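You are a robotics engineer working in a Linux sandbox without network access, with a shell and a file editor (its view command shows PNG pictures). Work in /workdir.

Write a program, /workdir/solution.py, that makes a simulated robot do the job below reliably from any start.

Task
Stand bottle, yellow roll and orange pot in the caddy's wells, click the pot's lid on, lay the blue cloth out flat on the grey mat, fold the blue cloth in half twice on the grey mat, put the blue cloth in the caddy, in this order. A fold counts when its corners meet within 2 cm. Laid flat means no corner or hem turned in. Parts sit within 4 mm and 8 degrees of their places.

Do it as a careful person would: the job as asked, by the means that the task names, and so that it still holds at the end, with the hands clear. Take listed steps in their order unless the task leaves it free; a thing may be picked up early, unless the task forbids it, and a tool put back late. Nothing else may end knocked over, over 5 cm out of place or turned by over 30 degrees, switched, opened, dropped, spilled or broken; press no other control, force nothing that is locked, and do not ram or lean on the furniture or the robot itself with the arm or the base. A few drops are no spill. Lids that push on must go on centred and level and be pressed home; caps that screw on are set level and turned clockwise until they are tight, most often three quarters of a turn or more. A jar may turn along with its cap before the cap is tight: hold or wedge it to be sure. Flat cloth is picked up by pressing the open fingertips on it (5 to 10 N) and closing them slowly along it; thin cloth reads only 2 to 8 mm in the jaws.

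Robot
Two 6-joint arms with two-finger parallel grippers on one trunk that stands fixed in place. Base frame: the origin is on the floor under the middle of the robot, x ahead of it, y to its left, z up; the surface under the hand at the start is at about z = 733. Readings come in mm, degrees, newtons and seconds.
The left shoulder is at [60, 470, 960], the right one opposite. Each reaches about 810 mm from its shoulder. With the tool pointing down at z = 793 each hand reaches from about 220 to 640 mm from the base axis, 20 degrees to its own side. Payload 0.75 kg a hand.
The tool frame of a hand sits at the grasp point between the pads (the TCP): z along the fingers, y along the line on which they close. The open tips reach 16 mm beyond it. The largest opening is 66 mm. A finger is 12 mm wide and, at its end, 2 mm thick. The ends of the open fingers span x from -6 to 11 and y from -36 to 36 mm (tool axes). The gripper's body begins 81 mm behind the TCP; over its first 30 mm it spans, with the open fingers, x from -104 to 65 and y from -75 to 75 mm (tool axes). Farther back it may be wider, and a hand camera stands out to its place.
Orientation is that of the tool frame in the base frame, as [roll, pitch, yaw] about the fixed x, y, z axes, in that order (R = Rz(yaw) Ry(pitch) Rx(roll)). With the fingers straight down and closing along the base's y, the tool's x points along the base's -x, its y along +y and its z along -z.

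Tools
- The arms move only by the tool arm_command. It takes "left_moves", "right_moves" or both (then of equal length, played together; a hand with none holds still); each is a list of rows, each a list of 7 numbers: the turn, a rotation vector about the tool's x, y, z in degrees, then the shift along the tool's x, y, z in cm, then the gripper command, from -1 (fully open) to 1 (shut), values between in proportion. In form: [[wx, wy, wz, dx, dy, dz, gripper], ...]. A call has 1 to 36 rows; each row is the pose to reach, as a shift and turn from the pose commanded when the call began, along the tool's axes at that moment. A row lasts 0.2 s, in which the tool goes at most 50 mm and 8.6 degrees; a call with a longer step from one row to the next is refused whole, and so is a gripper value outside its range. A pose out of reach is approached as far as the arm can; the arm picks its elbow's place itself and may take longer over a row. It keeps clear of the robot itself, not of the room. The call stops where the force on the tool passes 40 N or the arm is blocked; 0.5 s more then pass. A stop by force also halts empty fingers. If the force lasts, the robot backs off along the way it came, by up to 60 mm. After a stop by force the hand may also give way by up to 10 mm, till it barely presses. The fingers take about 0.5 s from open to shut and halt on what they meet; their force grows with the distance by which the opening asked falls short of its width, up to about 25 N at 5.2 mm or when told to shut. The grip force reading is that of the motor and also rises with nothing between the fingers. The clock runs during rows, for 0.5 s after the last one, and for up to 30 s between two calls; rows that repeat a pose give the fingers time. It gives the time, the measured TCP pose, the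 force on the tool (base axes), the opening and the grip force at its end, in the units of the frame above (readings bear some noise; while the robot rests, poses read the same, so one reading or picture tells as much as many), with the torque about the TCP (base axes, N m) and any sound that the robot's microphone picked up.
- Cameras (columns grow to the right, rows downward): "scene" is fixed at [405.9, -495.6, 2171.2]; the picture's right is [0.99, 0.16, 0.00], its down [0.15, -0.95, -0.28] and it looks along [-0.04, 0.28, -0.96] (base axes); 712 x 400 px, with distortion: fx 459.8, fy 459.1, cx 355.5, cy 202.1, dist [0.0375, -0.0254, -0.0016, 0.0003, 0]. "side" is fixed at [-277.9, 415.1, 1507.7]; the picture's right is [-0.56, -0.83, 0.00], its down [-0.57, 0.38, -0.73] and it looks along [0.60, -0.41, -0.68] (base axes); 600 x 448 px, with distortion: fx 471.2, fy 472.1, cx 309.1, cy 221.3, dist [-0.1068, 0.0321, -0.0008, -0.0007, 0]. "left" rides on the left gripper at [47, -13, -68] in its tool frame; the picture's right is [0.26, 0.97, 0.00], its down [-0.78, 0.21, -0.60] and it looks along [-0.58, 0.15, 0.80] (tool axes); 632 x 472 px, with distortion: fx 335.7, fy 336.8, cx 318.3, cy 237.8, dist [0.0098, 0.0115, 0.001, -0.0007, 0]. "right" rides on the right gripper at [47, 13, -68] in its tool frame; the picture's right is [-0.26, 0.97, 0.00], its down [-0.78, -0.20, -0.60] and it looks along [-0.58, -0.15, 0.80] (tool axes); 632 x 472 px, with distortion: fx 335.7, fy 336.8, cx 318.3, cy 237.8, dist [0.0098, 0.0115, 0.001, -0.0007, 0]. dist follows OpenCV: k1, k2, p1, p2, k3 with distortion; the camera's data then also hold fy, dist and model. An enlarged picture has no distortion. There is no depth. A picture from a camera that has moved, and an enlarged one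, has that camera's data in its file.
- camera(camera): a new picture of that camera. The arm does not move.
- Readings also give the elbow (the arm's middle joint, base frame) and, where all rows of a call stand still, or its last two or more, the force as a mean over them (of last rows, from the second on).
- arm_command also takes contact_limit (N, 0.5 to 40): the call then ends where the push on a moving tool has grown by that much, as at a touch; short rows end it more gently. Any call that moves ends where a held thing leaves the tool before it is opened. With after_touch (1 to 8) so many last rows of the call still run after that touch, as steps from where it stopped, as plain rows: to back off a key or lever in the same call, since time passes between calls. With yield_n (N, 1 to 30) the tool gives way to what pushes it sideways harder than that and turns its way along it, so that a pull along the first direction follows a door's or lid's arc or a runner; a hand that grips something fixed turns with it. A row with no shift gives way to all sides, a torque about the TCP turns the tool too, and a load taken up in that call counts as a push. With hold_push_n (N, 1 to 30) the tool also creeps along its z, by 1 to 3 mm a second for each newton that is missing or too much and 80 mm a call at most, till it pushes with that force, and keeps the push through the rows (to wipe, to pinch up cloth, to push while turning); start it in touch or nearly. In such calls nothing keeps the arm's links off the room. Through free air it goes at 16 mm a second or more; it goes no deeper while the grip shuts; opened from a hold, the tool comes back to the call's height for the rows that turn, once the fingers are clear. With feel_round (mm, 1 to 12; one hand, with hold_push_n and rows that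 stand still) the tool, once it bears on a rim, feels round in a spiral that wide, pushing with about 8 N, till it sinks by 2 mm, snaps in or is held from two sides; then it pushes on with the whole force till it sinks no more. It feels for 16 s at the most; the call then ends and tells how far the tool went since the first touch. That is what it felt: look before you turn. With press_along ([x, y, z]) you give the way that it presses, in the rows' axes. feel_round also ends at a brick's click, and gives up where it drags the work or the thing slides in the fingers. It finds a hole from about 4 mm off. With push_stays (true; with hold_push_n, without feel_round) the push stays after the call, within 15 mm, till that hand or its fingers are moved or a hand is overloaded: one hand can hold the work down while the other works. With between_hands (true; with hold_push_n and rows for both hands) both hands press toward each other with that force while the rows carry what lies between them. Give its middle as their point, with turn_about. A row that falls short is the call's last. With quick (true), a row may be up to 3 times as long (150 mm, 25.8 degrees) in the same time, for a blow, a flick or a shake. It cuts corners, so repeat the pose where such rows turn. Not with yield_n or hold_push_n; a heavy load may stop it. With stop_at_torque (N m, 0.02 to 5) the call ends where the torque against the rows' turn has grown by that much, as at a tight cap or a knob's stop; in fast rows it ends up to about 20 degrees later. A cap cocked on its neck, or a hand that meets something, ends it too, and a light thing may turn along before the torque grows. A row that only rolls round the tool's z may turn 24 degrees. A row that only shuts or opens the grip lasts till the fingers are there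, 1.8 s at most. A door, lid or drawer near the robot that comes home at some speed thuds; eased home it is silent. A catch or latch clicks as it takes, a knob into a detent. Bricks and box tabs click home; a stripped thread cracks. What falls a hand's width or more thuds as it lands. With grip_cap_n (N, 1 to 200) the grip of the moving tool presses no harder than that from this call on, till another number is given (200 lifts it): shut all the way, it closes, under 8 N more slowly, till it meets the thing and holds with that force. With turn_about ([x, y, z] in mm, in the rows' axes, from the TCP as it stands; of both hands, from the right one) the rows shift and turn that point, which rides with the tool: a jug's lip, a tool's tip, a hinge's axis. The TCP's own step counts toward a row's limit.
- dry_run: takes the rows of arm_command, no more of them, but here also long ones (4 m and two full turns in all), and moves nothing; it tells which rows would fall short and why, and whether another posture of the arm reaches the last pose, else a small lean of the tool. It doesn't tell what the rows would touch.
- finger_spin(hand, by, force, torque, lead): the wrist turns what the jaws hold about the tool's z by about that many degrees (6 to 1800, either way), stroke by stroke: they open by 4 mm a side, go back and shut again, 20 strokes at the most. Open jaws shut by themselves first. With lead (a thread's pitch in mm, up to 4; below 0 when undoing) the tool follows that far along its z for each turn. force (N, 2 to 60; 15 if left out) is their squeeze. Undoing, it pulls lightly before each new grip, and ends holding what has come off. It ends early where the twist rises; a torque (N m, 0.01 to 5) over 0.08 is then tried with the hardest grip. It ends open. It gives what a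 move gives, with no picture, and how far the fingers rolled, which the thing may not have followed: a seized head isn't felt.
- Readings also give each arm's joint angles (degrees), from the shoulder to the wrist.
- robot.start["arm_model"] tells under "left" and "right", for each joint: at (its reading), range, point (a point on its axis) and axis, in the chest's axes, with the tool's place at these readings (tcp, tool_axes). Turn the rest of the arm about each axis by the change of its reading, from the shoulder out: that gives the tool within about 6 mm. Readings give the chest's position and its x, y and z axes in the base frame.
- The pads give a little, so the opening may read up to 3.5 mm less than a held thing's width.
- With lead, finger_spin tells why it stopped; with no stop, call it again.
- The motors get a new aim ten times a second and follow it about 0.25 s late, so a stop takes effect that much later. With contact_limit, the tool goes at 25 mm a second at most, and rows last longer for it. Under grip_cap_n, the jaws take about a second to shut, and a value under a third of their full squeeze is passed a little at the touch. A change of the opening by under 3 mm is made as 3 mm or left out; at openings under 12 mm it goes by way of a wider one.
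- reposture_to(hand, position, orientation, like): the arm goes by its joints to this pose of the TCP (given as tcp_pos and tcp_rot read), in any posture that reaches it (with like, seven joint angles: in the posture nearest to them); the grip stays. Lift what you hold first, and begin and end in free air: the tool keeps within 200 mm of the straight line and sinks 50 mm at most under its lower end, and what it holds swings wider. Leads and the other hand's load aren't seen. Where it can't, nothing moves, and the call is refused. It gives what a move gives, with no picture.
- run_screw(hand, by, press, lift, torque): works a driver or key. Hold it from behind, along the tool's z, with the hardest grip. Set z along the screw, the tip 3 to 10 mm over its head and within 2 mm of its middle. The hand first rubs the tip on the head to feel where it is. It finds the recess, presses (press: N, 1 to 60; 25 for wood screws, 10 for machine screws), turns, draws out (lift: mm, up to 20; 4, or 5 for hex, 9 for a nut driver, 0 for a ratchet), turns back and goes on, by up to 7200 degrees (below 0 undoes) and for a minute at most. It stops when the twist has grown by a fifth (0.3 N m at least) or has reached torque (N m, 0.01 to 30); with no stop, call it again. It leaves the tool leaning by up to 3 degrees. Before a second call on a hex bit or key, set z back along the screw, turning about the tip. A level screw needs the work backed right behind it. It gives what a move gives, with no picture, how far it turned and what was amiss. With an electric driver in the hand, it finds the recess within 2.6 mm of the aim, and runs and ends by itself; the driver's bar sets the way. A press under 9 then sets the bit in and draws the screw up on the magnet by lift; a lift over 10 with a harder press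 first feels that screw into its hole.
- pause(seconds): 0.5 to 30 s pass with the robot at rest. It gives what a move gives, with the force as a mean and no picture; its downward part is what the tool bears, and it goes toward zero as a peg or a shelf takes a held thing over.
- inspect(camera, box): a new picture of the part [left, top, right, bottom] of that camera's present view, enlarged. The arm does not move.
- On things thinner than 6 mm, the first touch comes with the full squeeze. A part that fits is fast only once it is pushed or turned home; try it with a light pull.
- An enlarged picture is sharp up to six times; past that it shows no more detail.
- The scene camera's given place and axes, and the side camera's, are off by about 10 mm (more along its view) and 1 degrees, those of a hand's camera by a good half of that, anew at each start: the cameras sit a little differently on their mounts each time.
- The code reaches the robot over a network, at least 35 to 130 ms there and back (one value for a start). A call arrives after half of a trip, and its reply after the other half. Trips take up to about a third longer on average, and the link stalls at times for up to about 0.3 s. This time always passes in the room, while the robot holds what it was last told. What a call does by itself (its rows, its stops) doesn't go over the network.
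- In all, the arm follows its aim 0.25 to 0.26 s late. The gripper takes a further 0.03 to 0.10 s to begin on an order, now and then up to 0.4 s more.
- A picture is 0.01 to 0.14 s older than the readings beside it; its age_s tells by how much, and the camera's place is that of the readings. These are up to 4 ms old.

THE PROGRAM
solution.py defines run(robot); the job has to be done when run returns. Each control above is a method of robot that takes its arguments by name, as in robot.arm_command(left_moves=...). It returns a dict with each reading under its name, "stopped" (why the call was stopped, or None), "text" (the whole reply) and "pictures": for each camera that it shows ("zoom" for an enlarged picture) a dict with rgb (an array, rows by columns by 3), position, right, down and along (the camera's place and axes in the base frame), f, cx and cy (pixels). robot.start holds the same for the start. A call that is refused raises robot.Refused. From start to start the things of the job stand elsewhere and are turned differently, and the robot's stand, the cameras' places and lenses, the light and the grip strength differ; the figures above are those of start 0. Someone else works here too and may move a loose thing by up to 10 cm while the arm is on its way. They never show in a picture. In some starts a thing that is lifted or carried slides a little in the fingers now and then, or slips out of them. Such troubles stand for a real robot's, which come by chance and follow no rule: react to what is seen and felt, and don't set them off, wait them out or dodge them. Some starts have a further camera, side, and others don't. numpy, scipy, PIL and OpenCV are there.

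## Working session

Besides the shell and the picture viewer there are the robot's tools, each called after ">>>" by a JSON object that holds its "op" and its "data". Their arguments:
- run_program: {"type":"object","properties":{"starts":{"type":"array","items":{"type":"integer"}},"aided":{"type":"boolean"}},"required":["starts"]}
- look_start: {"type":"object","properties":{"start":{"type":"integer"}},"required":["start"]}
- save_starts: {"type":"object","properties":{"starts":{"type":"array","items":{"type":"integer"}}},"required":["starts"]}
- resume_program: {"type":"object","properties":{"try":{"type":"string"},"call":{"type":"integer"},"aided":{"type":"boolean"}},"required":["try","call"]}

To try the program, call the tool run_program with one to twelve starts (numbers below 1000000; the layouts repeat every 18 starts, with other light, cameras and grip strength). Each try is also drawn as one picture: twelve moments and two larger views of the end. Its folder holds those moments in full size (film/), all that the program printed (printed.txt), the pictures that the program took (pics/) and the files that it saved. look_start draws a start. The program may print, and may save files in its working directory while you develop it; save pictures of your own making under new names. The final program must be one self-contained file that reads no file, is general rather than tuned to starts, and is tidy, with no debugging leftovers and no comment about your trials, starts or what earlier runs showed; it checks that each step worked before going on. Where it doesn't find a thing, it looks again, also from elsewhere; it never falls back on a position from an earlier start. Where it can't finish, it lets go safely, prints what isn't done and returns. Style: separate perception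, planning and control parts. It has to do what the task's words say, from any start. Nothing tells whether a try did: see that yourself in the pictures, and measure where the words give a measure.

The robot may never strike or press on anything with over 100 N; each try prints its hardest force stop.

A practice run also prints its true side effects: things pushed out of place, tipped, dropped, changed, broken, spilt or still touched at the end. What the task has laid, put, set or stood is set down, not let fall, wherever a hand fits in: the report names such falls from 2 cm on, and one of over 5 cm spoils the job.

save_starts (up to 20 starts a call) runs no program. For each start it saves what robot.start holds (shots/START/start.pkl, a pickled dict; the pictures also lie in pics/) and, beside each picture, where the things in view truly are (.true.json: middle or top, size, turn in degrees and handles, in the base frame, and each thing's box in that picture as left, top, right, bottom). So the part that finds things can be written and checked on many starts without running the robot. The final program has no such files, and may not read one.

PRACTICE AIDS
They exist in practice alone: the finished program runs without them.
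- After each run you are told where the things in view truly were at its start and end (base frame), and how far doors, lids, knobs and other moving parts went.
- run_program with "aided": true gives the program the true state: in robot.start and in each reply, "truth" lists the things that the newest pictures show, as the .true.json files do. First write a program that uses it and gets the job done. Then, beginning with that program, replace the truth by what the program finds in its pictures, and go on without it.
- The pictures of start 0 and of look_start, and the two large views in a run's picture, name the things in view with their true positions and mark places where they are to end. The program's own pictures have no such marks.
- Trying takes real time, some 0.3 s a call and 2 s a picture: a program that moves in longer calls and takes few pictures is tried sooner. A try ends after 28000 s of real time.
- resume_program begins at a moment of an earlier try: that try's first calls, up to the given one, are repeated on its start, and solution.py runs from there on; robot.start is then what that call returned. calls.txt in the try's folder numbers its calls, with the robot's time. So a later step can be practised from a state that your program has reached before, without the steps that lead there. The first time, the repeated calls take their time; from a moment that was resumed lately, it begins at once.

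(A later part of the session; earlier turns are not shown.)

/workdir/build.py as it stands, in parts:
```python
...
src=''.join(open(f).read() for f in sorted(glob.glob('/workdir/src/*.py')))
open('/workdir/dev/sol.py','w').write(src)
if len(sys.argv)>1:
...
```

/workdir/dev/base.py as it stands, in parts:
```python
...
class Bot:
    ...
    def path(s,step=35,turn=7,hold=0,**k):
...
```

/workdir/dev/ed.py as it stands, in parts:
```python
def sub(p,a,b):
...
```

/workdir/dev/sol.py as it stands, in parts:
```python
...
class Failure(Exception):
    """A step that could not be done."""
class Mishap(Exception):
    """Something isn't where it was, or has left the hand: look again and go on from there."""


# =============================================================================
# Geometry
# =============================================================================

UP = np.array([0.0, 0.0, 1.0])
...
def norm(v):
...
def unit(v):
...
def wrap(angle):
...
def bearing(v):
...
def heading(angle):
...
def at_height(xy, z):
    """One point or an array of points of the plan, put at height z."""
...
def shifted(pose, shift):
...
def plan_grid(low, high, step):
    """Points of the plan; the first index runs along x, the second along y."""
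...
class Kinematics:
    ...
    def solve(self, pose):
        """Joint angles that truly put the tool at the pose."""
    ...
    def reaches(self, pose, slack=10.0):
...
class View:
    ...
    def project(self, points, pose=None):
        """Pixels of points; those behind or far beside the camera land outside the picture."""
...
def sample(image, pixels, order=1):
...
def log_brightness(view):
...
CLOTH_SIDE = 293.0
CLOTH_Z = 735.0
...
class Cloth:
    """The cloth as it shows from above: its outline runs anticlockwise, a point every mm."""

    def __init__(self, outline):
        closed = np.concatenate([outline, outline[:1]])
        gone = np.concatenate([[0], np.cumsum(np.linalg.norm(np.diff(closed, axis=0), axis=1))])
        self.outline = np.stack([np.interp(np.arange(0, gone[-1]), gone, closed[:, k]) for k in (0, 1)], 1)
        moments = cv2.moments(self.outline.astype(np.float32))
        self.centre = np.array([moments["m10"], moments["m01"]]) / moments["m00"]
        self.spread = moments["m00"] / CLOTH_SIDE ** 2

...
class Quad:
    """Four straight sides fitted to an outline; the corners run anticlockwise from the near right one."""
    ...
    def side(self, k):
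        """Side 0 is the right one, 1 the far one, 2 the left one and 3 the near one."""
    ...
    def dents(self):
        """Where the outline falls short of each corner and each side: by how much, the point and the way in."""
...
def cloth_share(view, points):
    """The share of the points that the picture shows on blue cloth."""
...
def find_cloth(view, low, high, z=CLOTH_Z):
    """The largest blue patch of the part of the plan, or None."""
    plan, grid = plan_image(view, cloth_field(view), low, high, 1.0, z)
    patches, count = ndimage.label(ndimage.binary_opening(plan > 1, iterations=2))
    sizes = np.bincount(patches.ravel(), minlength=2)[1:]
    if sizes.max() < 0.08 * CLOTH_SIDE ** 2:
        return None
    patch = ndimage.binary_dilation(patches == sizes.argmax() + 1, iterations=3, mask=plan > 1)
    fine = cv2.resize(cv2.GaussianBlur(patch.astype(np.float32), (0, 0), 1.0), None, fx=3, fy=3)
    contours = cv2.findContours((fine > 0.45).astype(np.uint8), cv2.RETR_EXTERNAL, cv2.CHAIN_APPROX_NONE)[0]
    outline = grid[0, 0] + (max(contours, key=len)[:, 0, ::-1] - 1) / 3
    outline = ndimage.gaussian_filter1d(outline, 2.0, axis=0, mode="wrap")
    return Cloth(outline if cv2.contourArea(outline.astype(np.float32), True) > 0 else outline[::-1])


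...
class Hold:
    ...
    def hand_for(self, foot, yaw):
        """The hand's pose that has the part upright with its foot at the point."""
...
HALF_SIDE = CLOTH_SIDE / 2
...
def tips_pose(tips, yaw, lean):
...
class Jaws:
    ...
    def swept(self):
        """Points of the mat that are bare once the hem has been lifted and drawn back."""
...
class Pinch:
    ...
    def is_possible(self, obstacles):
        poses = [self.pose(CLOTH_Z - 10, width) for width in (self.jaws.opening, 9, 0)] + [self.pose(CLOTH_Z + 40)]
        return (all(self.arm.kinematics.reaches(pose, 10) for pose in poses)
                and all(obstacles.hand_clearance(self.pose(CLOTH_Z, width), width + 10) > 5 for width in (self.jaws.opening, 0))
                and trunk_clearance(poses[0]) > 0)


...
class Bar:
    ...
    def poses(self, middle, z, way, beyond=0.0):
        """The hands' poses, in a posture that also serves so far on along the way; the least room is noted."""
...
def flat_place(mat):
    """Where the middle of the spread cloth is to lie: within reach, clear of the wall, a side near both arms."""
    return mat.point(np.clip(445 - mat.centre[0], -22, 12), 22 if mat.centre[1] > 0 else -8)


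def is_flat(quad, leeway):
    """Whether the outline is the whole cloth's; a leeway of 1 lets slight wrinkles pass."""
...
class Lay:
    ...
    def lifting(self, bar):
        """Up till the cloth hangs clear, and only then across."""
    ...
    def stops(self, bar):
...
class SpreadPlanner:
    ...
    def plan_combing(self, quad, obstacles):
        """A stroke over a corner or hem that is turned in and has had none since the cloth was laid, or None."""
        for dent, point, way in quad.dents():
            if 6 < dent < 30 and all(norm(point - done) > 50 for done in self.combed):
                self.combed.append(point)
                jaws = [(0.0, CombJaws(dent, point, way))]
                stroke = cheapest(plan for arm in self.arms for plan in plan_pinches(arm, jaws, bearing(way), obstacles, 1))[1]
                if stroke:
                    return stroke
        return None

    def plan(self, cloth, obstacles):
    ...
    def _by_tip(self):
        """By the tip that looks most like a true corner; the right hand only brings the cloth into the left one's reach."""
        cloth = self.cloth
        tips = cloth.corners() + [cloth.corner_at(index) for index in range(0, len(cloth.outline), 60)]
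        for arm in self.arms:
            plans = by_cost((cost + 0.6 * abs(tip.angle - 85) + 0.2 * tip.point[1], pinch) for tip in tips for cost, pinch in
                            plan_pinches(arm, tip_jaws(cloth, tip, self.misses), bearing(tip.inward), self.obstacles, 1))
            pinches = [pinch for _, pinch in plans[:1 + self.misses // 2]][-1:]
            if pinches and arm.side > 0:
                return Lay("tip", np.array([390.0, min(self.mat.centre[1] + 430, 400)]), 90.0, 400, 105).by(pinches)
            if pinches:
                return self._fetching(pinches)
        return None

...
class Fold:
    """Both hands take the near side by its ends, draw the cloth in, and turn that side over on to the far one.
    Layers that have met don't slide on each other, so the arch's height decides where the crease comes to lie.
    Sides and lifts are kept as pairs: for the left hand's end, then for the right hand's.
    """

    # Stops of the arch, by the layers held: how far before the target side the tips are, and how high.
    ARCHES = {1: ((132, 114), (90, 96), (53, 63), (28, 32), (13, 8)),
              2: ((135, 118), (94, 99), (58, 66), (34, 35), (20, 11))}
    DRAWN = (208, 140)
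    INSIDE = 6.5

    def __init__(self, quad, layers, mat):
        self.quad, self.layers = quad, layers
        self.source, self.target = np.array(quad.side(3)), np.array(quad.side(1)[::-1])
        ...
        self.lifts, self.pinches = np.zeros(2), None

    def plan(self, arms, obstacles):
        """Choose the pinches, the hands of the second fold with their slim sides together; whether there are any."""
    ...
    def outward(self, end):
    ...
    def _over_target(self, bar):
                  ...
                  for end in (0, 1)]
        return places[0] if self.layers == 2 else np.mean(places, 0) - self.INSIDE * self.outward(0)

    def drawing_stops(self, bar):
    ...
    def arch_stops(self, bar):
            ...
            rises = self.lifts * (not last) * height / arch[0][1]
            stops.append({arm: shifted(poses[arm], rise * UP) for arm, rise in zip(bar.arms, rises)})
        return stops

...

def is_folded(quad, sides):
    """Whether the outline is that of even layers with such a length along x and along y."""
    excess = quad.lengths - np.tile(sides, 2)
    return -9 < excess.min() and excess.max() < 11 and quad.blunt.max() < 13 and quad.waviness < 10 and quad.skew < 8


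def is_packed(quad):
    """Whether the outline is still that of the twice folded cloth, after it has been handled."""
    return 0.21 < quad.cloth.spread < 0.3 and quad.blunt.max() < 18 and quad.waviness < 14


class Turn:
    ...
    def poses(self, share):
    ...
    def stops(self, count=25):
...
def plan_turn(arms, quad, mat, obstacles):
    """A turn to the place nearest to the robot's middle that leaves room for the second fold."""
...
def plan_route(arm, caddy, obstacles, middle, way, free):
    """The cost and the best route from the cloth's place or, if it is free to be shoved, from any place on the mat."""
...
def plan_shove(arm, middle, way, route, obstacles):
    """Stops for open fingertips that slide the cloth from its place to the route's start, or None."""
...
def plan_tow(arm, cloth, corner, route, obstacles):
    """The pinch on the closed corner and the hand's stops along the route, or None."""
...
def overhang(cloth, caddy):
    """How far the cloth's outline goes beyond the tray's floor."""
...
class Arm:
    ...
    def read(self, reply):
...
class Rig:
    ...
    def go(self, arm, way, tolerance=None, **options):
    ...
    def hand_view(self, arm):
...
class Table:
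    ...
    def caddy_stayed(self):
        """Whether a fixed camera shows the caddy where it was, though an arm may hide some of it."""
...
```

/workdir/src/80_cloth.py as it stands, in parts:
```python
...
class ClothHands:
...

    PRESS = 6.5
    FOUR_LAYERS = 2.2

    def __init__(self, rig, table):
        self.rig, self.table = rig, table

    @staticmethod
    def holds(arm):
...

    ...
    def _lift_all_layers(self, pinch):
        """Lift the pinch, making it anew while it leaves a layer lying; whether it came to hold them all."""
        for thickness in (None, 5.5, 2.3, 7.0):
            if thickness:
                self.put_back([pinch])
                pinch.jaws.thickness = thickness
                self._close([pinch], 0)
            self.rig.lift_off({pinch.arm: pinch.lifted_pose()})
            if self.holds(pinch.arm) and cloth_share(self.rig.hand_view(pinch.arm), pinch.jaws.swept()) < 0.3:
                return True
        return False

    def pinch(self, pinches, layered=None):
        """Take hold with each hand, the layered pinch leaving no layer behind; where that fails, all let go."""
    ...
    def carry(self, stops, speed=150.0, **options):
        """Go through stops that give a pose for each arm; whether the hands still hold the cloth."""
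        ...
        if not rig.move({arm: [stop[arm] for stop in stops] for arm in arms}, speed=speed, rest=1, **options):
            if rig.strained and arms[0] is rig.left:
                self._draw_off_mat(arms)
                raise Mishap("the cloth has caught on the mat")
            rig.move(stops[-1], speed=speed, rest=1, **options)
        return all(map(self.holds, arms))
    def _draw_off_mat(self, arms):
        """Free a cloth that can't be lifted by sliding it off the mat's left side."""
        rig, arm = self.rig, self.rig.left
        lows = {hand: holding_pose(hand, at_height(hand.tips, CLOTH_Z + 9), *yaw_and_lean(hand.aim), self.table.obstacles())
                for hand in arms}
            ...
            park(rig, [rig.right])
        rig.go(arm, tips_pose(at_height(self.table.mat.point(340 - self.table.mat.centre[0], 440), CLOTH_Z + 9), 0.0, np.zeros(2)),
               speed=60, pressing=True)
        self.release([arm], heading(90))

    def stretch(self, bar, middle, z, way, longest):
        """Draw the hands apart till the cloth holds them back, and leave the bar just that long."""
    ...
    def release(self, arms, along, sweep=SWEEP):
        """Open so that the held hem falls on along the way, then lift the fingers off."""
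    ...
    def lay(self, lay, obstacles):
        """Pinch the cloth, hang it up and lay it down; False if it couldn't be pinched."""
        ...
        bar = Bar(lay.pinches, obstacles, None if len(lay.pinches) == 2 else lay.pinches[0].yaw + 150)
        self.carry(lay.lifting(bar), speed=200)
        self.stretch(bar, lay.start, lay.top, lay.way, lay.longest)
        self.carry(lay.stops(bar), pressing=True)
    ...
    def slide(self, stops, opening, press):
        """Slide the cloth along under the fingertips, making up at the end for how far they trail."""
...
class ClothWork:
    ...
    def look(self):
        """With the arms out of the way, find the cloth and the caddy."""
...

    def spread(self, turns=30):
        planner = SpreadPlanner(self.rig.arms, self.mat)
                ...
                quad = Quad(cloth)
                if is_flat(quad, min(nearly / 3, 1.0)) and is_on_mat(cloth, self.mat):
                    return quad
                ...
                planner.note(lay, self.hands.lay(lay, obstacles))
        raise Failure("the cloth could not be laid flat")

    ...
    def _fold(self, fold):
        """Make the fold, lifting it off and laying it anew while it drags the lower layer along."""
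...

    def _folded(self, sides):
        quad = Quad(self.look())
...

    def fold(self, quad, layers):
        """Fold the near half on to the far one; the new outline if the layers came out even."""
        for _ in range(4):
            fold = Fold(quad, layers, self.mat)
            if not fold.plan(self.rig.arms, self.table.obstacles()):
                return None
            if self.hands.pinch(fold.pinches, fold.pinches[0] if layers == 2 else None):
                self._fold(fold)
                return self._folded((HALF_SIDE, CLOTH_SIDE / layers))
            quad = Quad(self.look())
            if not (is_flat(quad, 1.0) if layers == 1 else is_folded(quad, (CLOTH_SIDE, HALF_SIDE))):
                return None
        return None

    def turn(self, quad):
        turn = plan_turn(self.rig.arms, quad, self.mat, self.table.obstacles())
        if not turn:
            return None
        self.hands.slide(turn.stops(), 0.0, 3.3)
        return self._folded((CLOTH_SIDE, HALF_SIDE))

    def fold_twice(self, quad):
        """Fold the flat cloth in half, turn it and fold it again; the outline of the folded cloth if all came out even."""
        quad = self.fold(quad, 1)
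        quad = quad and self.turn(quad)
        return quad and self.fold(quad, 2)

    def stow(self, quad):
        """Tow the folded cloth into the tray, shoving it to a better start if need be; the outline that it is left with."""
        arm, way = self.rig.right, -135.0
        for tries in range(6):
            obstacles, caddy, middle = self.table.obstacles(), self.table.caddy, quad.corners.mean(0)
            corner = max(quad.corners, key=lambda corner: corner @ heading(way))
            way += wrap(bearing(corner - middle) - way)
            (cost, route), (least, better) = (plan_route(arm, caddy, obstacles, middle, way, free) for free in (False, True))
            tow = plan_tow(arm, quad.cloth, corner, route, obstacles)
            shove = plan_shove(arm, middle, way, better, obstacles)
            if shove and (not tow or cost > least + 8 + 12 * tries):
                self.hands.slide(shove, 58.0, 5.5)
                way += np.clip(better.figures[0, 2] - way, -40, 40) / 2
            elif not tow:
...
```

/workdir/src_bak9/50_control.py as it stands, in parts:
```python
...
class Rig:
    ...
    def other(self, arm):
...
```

```bash
cd /workdir && python3 dev/ms.py 124 | cut -c1-230; grep -n "_set_down" -A32 src/70_parts.py | sed -n '/def _set_down/,$p' | head -50
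```

```text
90 
   430: .23tRRRRx .23t .56sl .65S+! .00C |509| 1=14 t=16 2=17 s=21 
   633: .26f .39t .66sl .58S+ .97C .99C .99S+x .98S+x .97S+ |773| 1=21? t=21? 2=27 s=31? 
   910: .28f .45t .41t .32sl .32sl .50t .38t .37tx .36sl .35t .29tx .29t!! .29t!! .29t!! .29tF Stopped: MISHAP the cloth has caught on the mat
91 
   380: .24t .31sl .65S+x .66S+ |453| 1=18 t=18 2=15 s=19 
   623: .26fx .27f .27t .47sl .69S+ .98C |720| 1=12? t=13? 2=14 s=22 
   849: .26f .23tx .24t .39sl .42sl .69S+ .96C .95C .95S+ .97C .97S+ .96C .98S+ .97C .96S+ .99C .99S+ .98C .98S+ .98C 1146 Stopped: the cloth could not be laid flat. Not in the c
92 
   374: .18t .39tx .39t .46sl .48slx .48slx .49S+x .49t .31tx .31tx .31t .31t .41t .31t .41t .32tx .32slx .32t .33t .38t 699 Stopped: the cloth could not be laid flat. Not in the ca
93 
   394: .23tx .23tx .23tx .22tx .22t .45sl!! .62S+ .00C |518| 1=13 t=12 2=12 s=11 
   627: .26fx .26f .28t .27t .43sl .50S+ .89S- .98C .98S+ .97C .97C .97S+ .98C .98C .98S+x .96S+ .96C .96S+ .99C .99C 916 Stopped: the cloth could not be laid flat. Not in the ca
95 
   399: .23tx .23tx .23tx .22tx .22t .32t .32tx .33t .39sl .37sl .37t .63S+ .69S+ .99S-x .98C |636|x 
   650: .97S- |669| 1=8 t=7 2=15 s=17 
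   790: .26f .48t .47t .47sl .62S+! .98S-x .96C .97S- .99C |924| 1=14 t=14 2=16 s=20
96F 
   383: .26tx .26tx .27t .42sl .64S+x .64S+x .65S+ .98S- .99C |514| 1=14 t=14? 2=23? s=23 
   639: .26f .35t .50t .33tx .33sl .47t .28tx .28t .44sl .50S+ .95C .95S- .97S+ |841| 1=13 t=14 2=32? s=41
97 
   389: .25tx .25t .37sl .44S+ .85S-x .90S-x .91S-x .92t .46t .43sl .57S+ .97C .97S- |597| 1=10? t=10x 
   698: .49t .35t .53sl .57S+ .99S- |784| 1=8 t=9 2=17 s=18 
   905: .26fx .27f .33t .28tx .28t .42sl .46S+ |1023| 1=11 t=11x
98 
   370: .21t .31t .37sl .50S+ .78S- .98C .99C .99S- .00C .00S+ |524| 1=14? t=15? 2=24 s=21 
   674: .25f .50t .51sl .49S+!! .65S+ |759| 1=9 t=8 2=23 s=20 
   900: .24f .23t .35t .47t .48sl .91S- .99C .99S- .00C .99S+ .99C .00S- .00S+ .98S- |1112| 1=14 t=14 2=17 s=14
99 
   337: .29t .38slx .38sl .63S+x .63S+x .63S+ .99S- |453| 1=8 t=9 2=15 s=20 
   587: .26fx .26f .32t .53t .35slx .33sl .72S+! |703| 1=16 t=15 2=28? s=22 
   834: .26f .42t .28t .43sl .51S+ .85S-x .84S- .99S- |960| 1=10?R t=8? 2=158
101 
   376: .24t .46slRRRRR .39sl .46S+x .49S+ .74S+ .97C .96S- |518| 1=4 t=4 2=10 s=13 
   659: .24f .39t .47t .47t .50sl .47S+x .46S+ .72S+x .69S+ .97S- .99C |834| 1=12 t=13 2=16 s=13 
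   951: .25f .29t .35t .45slRRR .39sl .83S- .95C .94C .94C .95S- .96C .96S+ .97S+ .94C .94S+ .95C |1184| 1=14 t=15? 2=21 s=20
104 
   438: .19t .38t .39t .46t .60t .53sl .72S+ |548| 1=12 t=13 2=18 s=18 
   673: .27f .27t .40sl .53S+ .95C .95C .96C .98S+ .96C .97S+ .95C .96S+ .96S+x .91S+ .93C .94C .94S+ .95C .95C .95S+ 971 Stopped: the cloth could not be laid flat. Not in the ca
105 
   384: .26t .38slx .37slx .38sl .70S+ .00C .99S- |496| 1=4 t=4 2=62? 
   612: .25t .18tx .18tx .19t .41tx .41t .40t .44sl .37S+ .43sl .42sl .51S+ .98S- |832| 1=12 t=12? 2=17 s=22
257:    def _set_down(self, hold, spot, yaw):
258-        for _ in range(3):
259-            self.rig.go(hold.arm, hold.hand_for(spot + 7 * UP, yaw), speed=50, rest=1)
260-            self._look_at(hold)
261-            if tilt(hold.pose) < 3 and hold.foot[2] > spot[2] + 2:
262-                break
263-        self.rig.go(hold.arm, hold.hand_for(spot - 2 * UP, yaw), speed=25, rest=1, pressing=True)
264-        self._check(hold)
265-        self._let_go(hold, part_opening(hold.part) + 8 * hold.loose)
266-
267-    def _let_go(self, hold, opening):
268-        arm, part = hold.arm, hold.part
269-        self.rig.play({arm: [(arm.aim, width) for width in (arm.opening, arm.opening + 6, opening)]}, pressing=True)
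270-        clear = shifted(arm.pose, UP * max(10.0, part.hull(hold.pose)[:, 2].max() + 16 - arm.tips[2]))
271-        self.rig.go(arm, within_reach(arm, clear, 3), speed=60, rest=1)
272-
273-    def _align(self, hold, yaw):
274-        """Bring the part's foot over the mouth of its place, seeing both in one picture."""
275-        for _ in range(3):
276-            if not self.table.refit_caddy(self._watch(hold), hold) and not self.table.caddy_stayed():
277-                self._put_aside(hold, "has no caddy under it")
278-            mouth = self.table.caddy.seat(hold.part) + UP * (self._depth(hold.part) + 5)
279-            if norm((hold.foot - mouth)[:2]) < 1.5 and abs(hold.foot[2] - mouth[2]) < 2.5 and tilt(hold.pose) < 1.5:
280-                break
281-            self.rig.go(hold.arm, hold.hand_for(mouth, yaw), tolerance=1.2, speed=40, rest=1)
282-
283-    def _feed(self, hold, yaw):
284-        """Lower the part by small steps, steering against its drift; whether it has gone into the mouth."""
285-        seat, depth, lead = self.table.caddy.seat(hold.part), self._depth(hold.part), np.zeros(3)
286-        for below in range(-2, 13, 2):
287-            self.rig.go(hold.arm, hold.hand_for(seat + lead + UP * (depth - below), yaw), speed=20, rest=1, pressing=True)
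288-            self._check(hold)
289-            if hold.foot[2] < seat[2] + depth - (2.5 if hold.part is LID else 6):
```

```bash
cd /workdir && cat dev/a18.py | head -20; python3 dev/a18.py 124 92 374 700; grep -n "pinch\|plan " runs/124_start92/log.txt | cut -c1-100 | head -50
```

```text
# a18.py RUN START FIRST LAST : plan pictures of a spread with what was done
import sys,re,cv2,numpy as np
d='/workdir/runs/%s_start%s/'%tuple(sys.argv[1:3]); a,b=map(int,sys.argv[3:5]); T=[]; L=open(d+'log.txt').read().splitlines()
for i,l in enumerate(L):
    if l.startswith('LOOK') and a<=int(l.split()[1])<=b:
        n=l.split()[1]; im=cv2.imread(d+'a_%s.png'%n)
        if im is None: continue
        nx=L[i+1].strip()[:34]; print(l[5:125],'|',nx)
        im=cv2.resize(im,(int(im.shape[1]*400/im.shape[0]),400),interpolation=cv2.INTER_AREA)[:,-400:]; im=np.pad(im,((0,0),(400-im.shape[1],0),(0,0)))
        cv2.putText(im,n+nx[5:],(3,392),0,.55,(0,0,255),2); T.append(im)
k=4; T+=[0*T[0]]*(-len(T)%k); cv2.imwrite('/workdir/pics/m.png',np.vstack([np.hstack(T[i:i+k]) for i in range(0,len(T),k)]))
377 0.2 spread 0.18 diam 248 | .plan tip 1 [0. 1.] stalled 0
394 0.41 spread 0.39 diam 363 | .plan tip 1 [0. 1.] stalled 0
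411 0.41 spread 0.39 diam 358 | .plan tip 1 [0. 1.] stalled 0
429 0.48 spread 0.46 diam 411 | .plan slant 2 [1. 0.] stalled 0
446 0.49 spread 0.48 diam 399 | .plan slant 2 [1. 0.] stalled 0
463 0.49 spread 0.48 diam 396 | .plan slant 2 [1. 0.] stalled 0
480 0.5 spread 0.49 diam 399 | .plan side 2 [ 1. -0.] stalled 0
497 0.5 spread 0.49 diam 399 | .plan tip 1 [0. 1.] stalled 0
511 0.33 spread 0.31 diam 293 | .plan tip 1 [0. 1.] stalled 0
528 0.32 spread 0.31 diam 289 | .plan tip 1 [0. 1.] stalled 0
545 0.32 spread 0.31 diam 290 | .plan tip 1 [0. 1.] stalled 0
562 0.34 spread 0.31 diam 364 | .plan tip 1 [0. 1.] stalled 0
578 0.43 spread 0.41 diam 400 | .plan tip 1 [0. 1.] stalled 0
595 0.33 spread 0.31 diam 364 | .plan tip 1 [0. 1.] stalled 0
610 0.44 spread 0.41 diam 404 | .plan tip 1 [0. 1.] stalled 0
628 0.33 spread 0.32 diam 389 | .plan tip 1 [0. 1.] stalled 0
641 0.33 spread 0.32 diam 386 | .plan slant 2 [1. 0.] stalled 0
656 0.34 spread 0.32 diam 384 | .plan tip 1 [0. 1.] stalled 0
670 0.33 spread 0.33 diam 314 | .plan tip 1 [0. 1.] stalled 0
688 0.39 spread 0.38 diam 312 | .plan tip 1 [0. 1.] stalled 0
4:     .plan tip 1 [0. 1.] stalled 0
5:     .pinch l y174 l-4 -> 2.2
7:     .plan tip 1 [0. 1.] stalled 0
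8:     .pinch l y-175 l-4 -> 40.0
10:     .plan tip 1 [0. 1.] stalled 0
11:     .pinch l y-171 l-4 -> 1.6
13:     .plan slant 2 [1. 0.] stalled 0
14:     .pinch l y-2 l0 -> 1.6 r y89 l28 -> 1.8
16:     .plan slant 2 [1. 0.] stalled 0
17:     .pinch l y-25 l0 -> 40.0 r y63 l24 -> 40.2
19:     .plan slant 2 [1. 0.] stalled 0
20:     .pinch l y-30 l4 -> 39.6 r y104 l16 -> 39.6
22:     .plan side 2 [ 1. -0.] stalled 0
23:     .pinch l y-140 l-16 -> 39.8 r y39 l20 -> 39.8
25:     .plan tip 1 [0. 1.] stalled 0
26:     .pinch l y91 l0 -> 2.2
28:     .plan tip 1 [0. 1.] stalled 0
29:     .pinch l y-88 l0 -> 39.6
31:     .plan tip 1 [0. 1.] stalled 0
32:     .pinch l y-90 l0 -> 40.2
34:     .plan tip 1 [0. 1.] stalled 0
35:     .pinch l y-156 l0 -> 1.6
37:     .plan tip 1 [0. 1.] stalled 0
38:     .pinch l y67 l-16 -> 2.2
40:     .plan tip 1 [0. 1.] stalled 0
41:     .pinch l y-158 l-24 -> 1.6
43:     .plan tip 1 [0. 1.] stalled 0
44:     .pinch l y-55 l0 -> 1.6
46:     .plan tip 1 [0. 1.] stalled 0
47:     .pinch l y179 l-24 -> 1.6
49:     .plan tip 1 [0. 1.] stalled 0
50:     .pinch l y-152 l0 -> 40.2
52:     .plan slant 2 [1. 0.] stalled 0
53:     .pinch l y-6 l0 -> 40.4 r y65 l40 -> 39.8
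55:     .plan tip 1 [0. 1.] stalled 0
56:     .pinch l y112 l0 -> 2.2
58:     .plan tip 1 [0. 1.] stalled 0
59:     .pinch l y-131 l0 -> 2.0
61:     .plan tip 1 [0. 1.] stalled 0
62:     .pinch l y-142 l0 -> 1.6
```

View /workdir/pics/m.png

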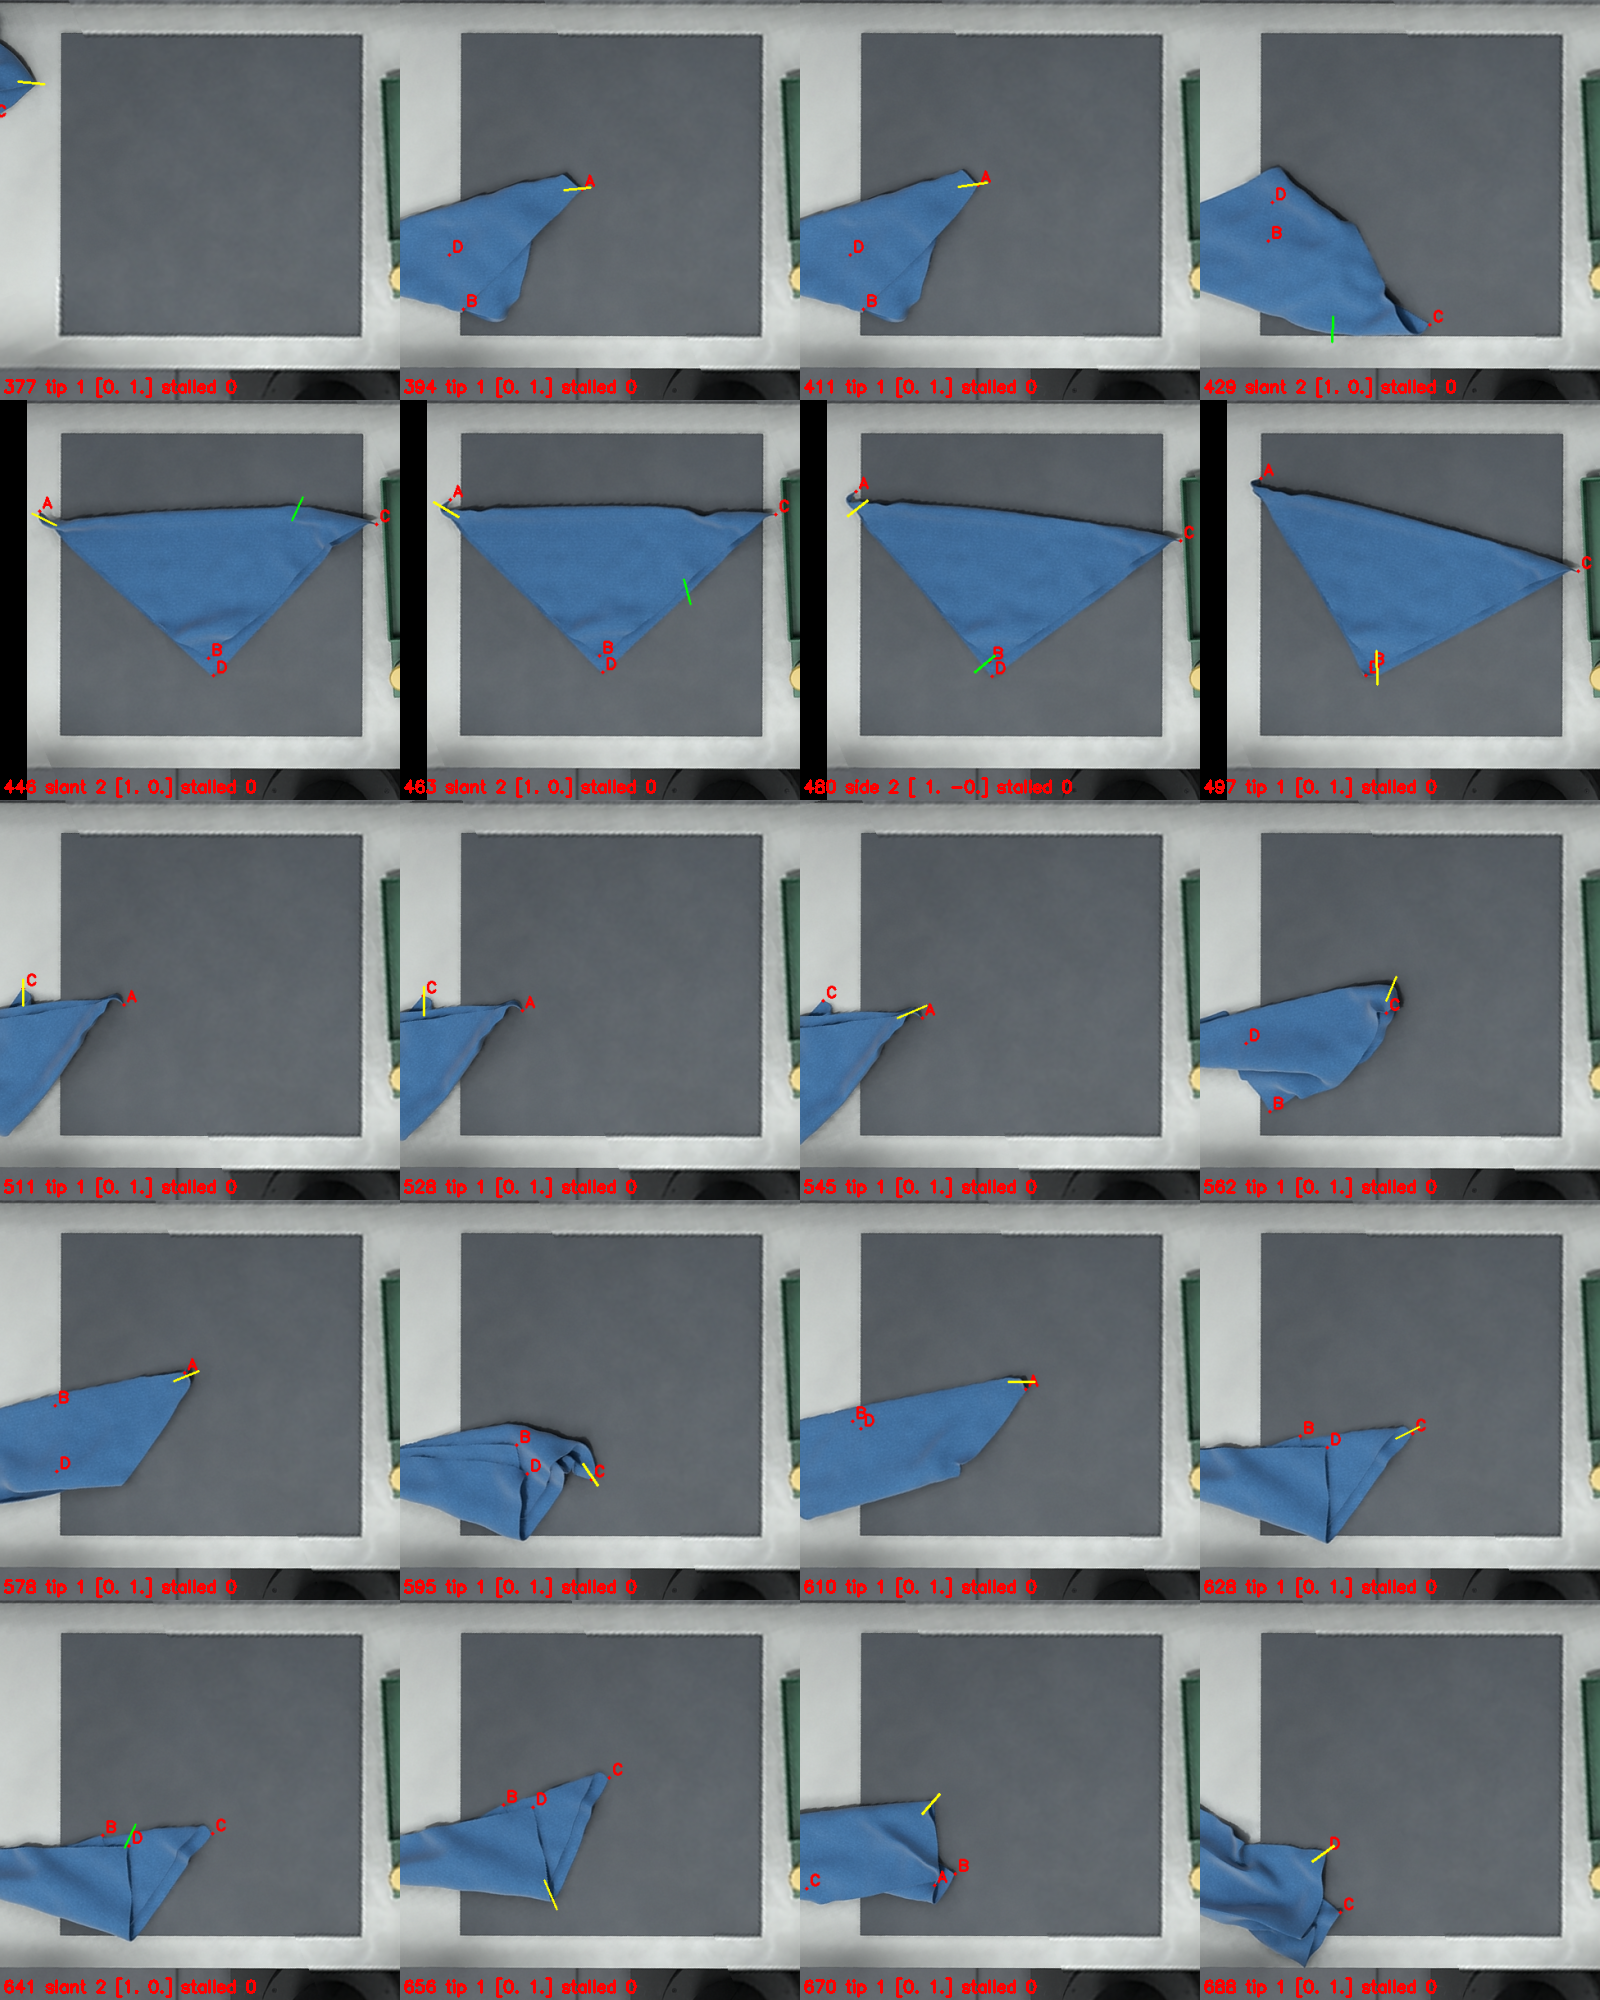

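```bash
cd /workdir && cat dev/ed.py && cat > /tmp/e1.py <<'E'
import sys; sys.path.insert(0,'/workdir/dev')
from ed import sub
# perception
sub('30','''    def __init__(self, outline):
        closed =''','''    def __init__(self, outline, view=None):
        self.view = view
        closed =''')
sub('30','''    return Cloth(outline if cv2.contourArea(outline.astype(np.float32), True) > 0 else outline[::-1])
''','''    return Cloth(outline if cv2.contourArea(outline.astype(np.float32), True) > 0 else outline[::-1], view)


def edge_strength(patch):
    """How far long edges, about along the patch's rows or columns, stand out of the grain in its middle."""
    offsets, strengths = np.moveaxis(np.mgrid[-30:31, -30:31], 0, -1), []
    for axis in (0, 90):
        responses = []
        for angle in range(axis - 14, axis + 15, 7):
            along, across = offsets @ heading(angle), offsets @ heading(angle + 90)
            kernel = across * np.exp(-(across / 1.6) ** 2 / 2 - (along / 9) ** 2 / 2)
            responses.append(np.abs(cv2.filter2D(patch, -1, kernel)))
        strength = np.max(responses, 0)
        strengths.append(strength / np.median(strength[120:270, 120:270]))
    return np.maximum(*strengths)


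class OpenCorner:
    """The corner of the folded cloth at which its own corners meet, with two axes that run inward along its sides."""

    def __init__(self, quad, way):
        k = (quad.corners @ heading(way)).argmax()
        self.cloth, self.point = quad.cloth, quad.corners[k]
        self.axes = np.array([unit(quad.corners[(k + step) % 4] - self.point) for step in (1, -1)])

    def local(self, points):
        return (points - self.point) @ np.linalg.inv(self.axes)

    def outermost(self):
        """The corners of the layers that stand out the most, on the one side and on the other."""
        outline = self.local(self.cloth.outline)
        return [outline[(outline @ weights).argmin()] for weights in ((1, 0.35), (0.35, 1))]

    def uppermost(self):
        """The top layer's corner: that of the smooth face within the hems' lines."""
        view, steps = self.cloth.view, plan_grid((-12, -12), (135, 135), 0.5)
        patch = sample(log_brightness(view), view.project(at_height(self.point + steps @ self.axes, CLOTH_Z)))
        lines = ndimage.label(edge_strength(patch) > 3)[0]
        hems = (lines > 0) & (np.bincount(lines.ravel())[lines] > 150) & (steps.min(2) < 42)
        faces = ndimage.label(ndimage.distance_transform_edt(~hems) > 10)[0]
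        face = steps[faces == faces[200, 200]]
        return face[face.sum(1).argmin()] - 7.5

    def gap(self, lowest=None):
        """How far apart the corners lie; the lowest may be hidden, and given as it was seen while folding."""
        corners = self.outermost() + [self.uppermost()]
        if lowest is not None:
            corners.append(np.array([self.local(lowest)[0] + 4, corners[1][1]]))
        return max(norm(a - b) for a, b in itertools.combinations(corners, 2))
''')
# planning
sub('45','''        return (all(self.arm.kinematics.reaches(pose, 10) for pose in poses)
''','''        return (all(self.arm.kinematics.reaches(pose, 10) and abs(self.arm.kinematics.solve(pose)[5]) < 165 for pose in poses)
''')
sub('45','''    return mat.point(np.clip(445 - mat.centre[0], -22, 12), 22 if mat.centre[1] > 0 else -8)''','''    return mat.point(np.clip(445 - mat.centre[0], -22, 12), 4)''')
sub('45','''        """A stroke over a corner or hem that is turned in and has had none since the cloth was laid, or None."""
        for dent, point, way in quad.dents():
            if 6 < dent < 30 and all(norm(point - done) > 50 for done in self.combed):
                self.combed.append(point)
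''','''        """A stroke over a corner or hem that is turned in, unless the last one there did no good; or None."""
        for dent, point, way in quad.dents():
            if 6 < dent < 48 and all(norm(point - place) > 50 or dent < before - 4 for place, before in self.combed):
                self.combed.append((point, dent))
''')
sub('45','''            pinches = [pinch for _, pinch in plans[:1 + self.misses // 2]][-1:]
''','''            pinches = [pinch for _, pinch in plans[:1 + self.misses // 2 + 2 * in_a_rut]][-1:]
''')
sub('45','''        cloth = self.cloth
        tips = cloth.corners()''','''        cloth = self.cloth
        in_a_rut = len(list(itertools.takewhile("tip".__eq__, self.kinds[::-1]))) % 4 == 3
        tips = cloth.corners()''')
sub('45','''    INSIDE = 6.5
''','''    # By the layers held: how far each hand goes on beyond the target side, and how far both go to the right.
    AHEAD = {1: (1.0, 7.0), 2: (3.0, 3.0)}
    RIGHTWARD = {1: 9.0, 2: -3.0}
''')
sub('45','''        return places[0] if self.layers == 2 else np.mean(places, 0) - self.INSIDE * self.outward(0)
''','''        return np.mean(places[:3 - self.layers], 0) + self.RIGHTWARD[self.layers] * self.outward(1)
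''')
sub('45','''            stops.append({arm: shifted(poses[arm], rise * UP) for arm, rise in zip(bar.arms, rises)})
''','''            stops.append({arm: shifted(poses[arm], at_height(ahead * self.across, rise))
                          for arm, ahead, rise in zip(bar.arms, self.AHEAD[self.layers], rises)})
''')
sub('45','''def is_folded(quad, sides):
    """Whether the outline is that of even layers with such a length along x and along y."""
    excess = quad.lengths - np.tile(sides, 2)
    return -9 < excess.min() and excess.max() < 11 and quad.blunt.max() < 13 and quad.waviness < 10 and quad.skew < 8


def is_packed(quad):
    """Whether the outline is still that of the twice folded cloth, after it has been handled."""
    return 0.21 < quad.cloth.spread < 0.3 and quad.blunt.max() < 18 and quad.waviness < 14
''','''def is_halved(quad):
    """Whether the outline is that of the cloth folded evenly in half."""
    excess = np.sort(quad.lengths) - (HALF_SIDE, HALF_SIDE, CLOTH_SIDE, CLOTH_SIDE)
    return np.abs(excess).max() < 13 and quad.blunt.max() < 16 and quad.waviness < 13 and quad.skew < 8


def is_quartered(quad, open_way, widest, lowest=None):
    """Whether the cloth lies folded twice, with no wider a gap between its corners, which meet at that bearing."""
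    excess = quad.lengths - HALF_SIDE - 2
    return (np.abs(excess).max() < widest - 6.5 and quad.blunt.max() < widest + 2 and quad.waviness < widest - 5
            and OpenCorner(quad, open_way).gap(lowest) < widest)
''')
# control
sub('70','''            self.rig.go(hold.arm, hold.hand_for(spot + 7 * UP, yaw), speed=50, rest=1)
''','''            self.rig.go(hold.arm, hold.hand_for(spot + 7 * UP, yaw), speed=50, rest=1, contact_limit=20)
''')
sub('80','''    FOUR_LAYERS = 2.2

    def __init__(self, rig, table):
        self.rig, self.table = rig, table
''','''    TWO_LAYERS, FOUR_LAYERS = 2.05, 2.2

    def __init__(self, rig, table):
        self.rig, self.table, self.torn_away = rig, table, 0
''')
sub('80','''        """Lift the pinch, making it anew while it leaves a layer lying; whether it came to hold them all."""
''','''        """Lift the pinch, making it anew while it leaves a layer lying; whether it came to hold them all.

        A layer that was put back may lie short and only ride on the other, so then the jaws must read as two.
        """
''')
sub('80','''            if self.holds(pinch.arm) and cloth_share(self.rig.hand_view(pinch.arm), pinch.jaws.swept()) < 0.3:
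''','''            thick = pinch.arm.opening > self.TWO_LAYERS if thickness else self.holds(pinch.arm)
            if thick and cloth_share(self.rig.hand_view(pinch.arm), pinch.jaws.swept()) < 0.3:
''')
sub('80','''            if rig.strained and arms[0] is rig.left:
                self._draw_off_mat(arms)
                raise Mishap("the cloth has caught on the mat")
''','''            if rig.strained and arms[0] is rig.left:
                self._draw_off_mat(arms)
''')
sub('80','''        """Free a cloth that can't be lifted by sliding it off the mat's left side."""
        rig, arm = self.rig, self.rig.left
''','''        """Free a cloth that can't be lifted by sliding it off the mat's left side, and give up the step at hand."""
        rig, arm, mat = self.rig, self.rig.left, self.table.mat
''')
sub('80','''        rig.go(arm, tips_pose(at_height(self.table.mat.point(340 - self.table.mat.centre[0], 440), CLOTH_Z + 9), 0.0, np.zeros(2)),
               speed=60, pressing=True)
        self.release([arm], heading(90))
''','''        beside = at_height(mat.point(340 - mat.centre[0], 440), CLOTH_Z + 9)
        rig.go(arm, tips_pose(beside, 0.0, np.zeros(2)), speed=60, pressing=True)
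        self.release([arm], heading(90))
        self.torn_away = 0
        raise Mishap("the cloth has caught on the mat")
''')
sub('80','''        self.carry(lay.lifting(bar), speed=200)
        self.stretch(''','''        if self.torn_away >= 2 and bar.arms[0] is self.rig.left:
            self._draw_off_mat(bar.arms)
        self.carry(lay.lifting(bar), speed=200)
        self.torn_away = 0 if any(map(self.holds, bar.arms)) else self.torn_away + 1
        self.stretch(''')
sub('80','''    def spread(self, turns=30):''','''    def spread(self, turns=40):''')
sub('80','''is_flat(quad, min(nearly / 3, 1.0))''','''is_flat(quad, min(0.3 + 0.35 * nearly, 1.0))''')
sub('80','''        raise Failure("the cloth could not be laid flat")''','''        raise Mishap("the cloth would not lie flat")''')
s=open('/workdir/src/80_cloth.py').read(); i=s.index('    def _folded(self, sides):')
open('/workdir/src/80_cloth.py','w').write(s[:i]+'''    def fold(self, quad, layers):
        """Fold the near half on to the far one; the new outline, and where the lower half's left corner was last seen."""
        for _ in range(4):
            fold = Fold(quad, layers, self.mat)
            require(fold.plan(self.rig.arms, self.table.obstacles()), "the cloth's corners lie out of reach")
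            if self.hands.pinch(fold.pinches, fold.pinches[0] if layers == 2 else None):
                self._fold(fold)
                return Quad(self.look()), fold.target[0]
            quad = Quad(self.look())
            require(is_flat(quad, 1.0) if layers == 1 else is_halved(quad), "a pinch has rumpled the cloth")
        raise Mishap("the cloth's corners could not be pinched")

    def fold_twice(self, quad, widest):
        """Fold the flat cloth in half, turn it and fold it again; the outline of the folded cloth."""
        quad, _ = self.fold(quad, 1)
        require(is_halved(quad), "the first fold is uneven")
        turn = plan_turn(self.rig.arms, quad, self.mat, self.table.obstacles())
        require(turn, "the cloth can't be turned where it lies")
        self.hands.slide(turn.stops(), 0.0, 3.3)
        quad = Quad(self.look())
        require(is_halved(quad) and quad.lengths[0] > quad.lengths[1], "the cloth has not turned smoothly")
        quad, lowest = self.fold(quad, 2)
        require(is_quartered(quad, 45.0, widest, lowest), "the second fold is uneven")
        return quad

    def stow(self, quad, widest):
        """Tow the folded cloth into the tray, shoving it to a better start if need be."""
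        arm, way = self.rig.right, -135.0
        for tries in range(6):
            obstacles, caddy, middle = self.table.obstacles(), self.table.caddy, quad.corners.mean(0)
            corner = max(quad.corners, key=lambda corner: corner @ heading(way))
            way += wrap(bearing(corner - middle) - way)
            (cost, route), (least, better) = (plan_route(arm, caddy, obstacles, middle, way, free) for free in (False, True))
            tow = plan_tow(arm, quad.cloth, corner, route, obstacles)
            shove = plan_shove(arm, middle, way, better, obstacles)
            require(tow or shove, "the folded cloth lies out of reach")
            if shove and (not tow or cost > least + 8 + 12 * tries):
                self.hands.slide(shove, 58.0, 5.5)
                way += np.clip(better.figures[0, 2] - way, -40, 40) / 2
            elif self.hands.tow(*tow, lambda: tries > 2 or self.table.caddy_stayed()):
                return self._check_stowed(np.degrees(route.ways[-1, 0]) + 180, widest)
            quad = Quad(self.look())
            require(is_quartered(quad, way + 180, widest + 4), "the folds have shifted")
        raise Mishap("the folded cloth could not be taken by all its layers")

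    def _check_stowed(self, open_way, widest):
        quad = Quad(self.look())
        require(overhang(quad.cloth, self.table.caddy) < widest - 5, "the cloth hangs over the tray's rim")
        require(is_quartered(quad, open_way, widest + 0.5), "the folds have shifted")

    def pack(self):
        """Spread, fold and stow the cloth, beginning anew whenever a step comes out badly.

        The gap that may show between the corners is at first kept well under what is asked, as a margin for misreading it.
        """
        for widest in (17.5, 17.5, 17.5, 18, 18.5, 19, 20, 20, 20, 20, 20, 20):
            try:
                return self.stow(self.fold_twice(self.spread(), widest), widest)
            except Mishap as mishap:
                print(f"Spreading the cloth again: {mishap}")
        raise Failure("the cloth would not stay neatly folded")

''')
sub('00','''    """Something isn't where it was, or has left the hand: look again and go on from there."""
''','''    """Something isn't where it was, or has left the hand: look again and go on from there."""


def require(condition, otherwise):
    if not condition:
        raise Mishap(otherwise)
''')
E
python3 /tmp/e1.py && grep -n "def plan_grid" -A4 src/*.py && grep -n "def heading" -A3 src/*.py && cat build.py
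```

```text
def sub(p,a,b):
    p='/workdir/src/'+[f for f in __import__('os').listdir('/workdir/src') if f.startswith(p)][0]
    s=open(p).read(); assert s.count(a)==1,(p,a,s.count(a)); open(p,'w').write(s.replace(a,b))
src/10_geometry.py:114:def plan_grid(low, high, step):
src/10_geometry.py-115-    """Points of the plan; the first index runs along x, the second along y."""
src/10_geometry.py-116-    return np.stack(np.meshgrid(np.arange(low[0], high[0], step), np.arange(low[1], high[1], step), indexing="ij"), -1)
src/10_geometry.py-117-
src/10_geometry.py-118-
src/10_geometry.py:26:def heading(angle):
src/10_geometry.py-27-    return np.array([math.cos(math.radians(angle)), math.sin(math.radians(angle))])
src/10_geometry.py-28-
src/10_geometry.py-29-
import glob,sys
src=''.join(open(f).read() for f in sorted(glob.glob('/workdir/src/*.py')))
open('/workdir/dev/sol.py','w').write(src)
if len(sys.argv)>1:
    src+=open('/workdir/dev/hooks.py').read()+open(sys.argv[1]).read()
open('/workdir/solution.py','w').write(src.rstrip()+'\n')
```

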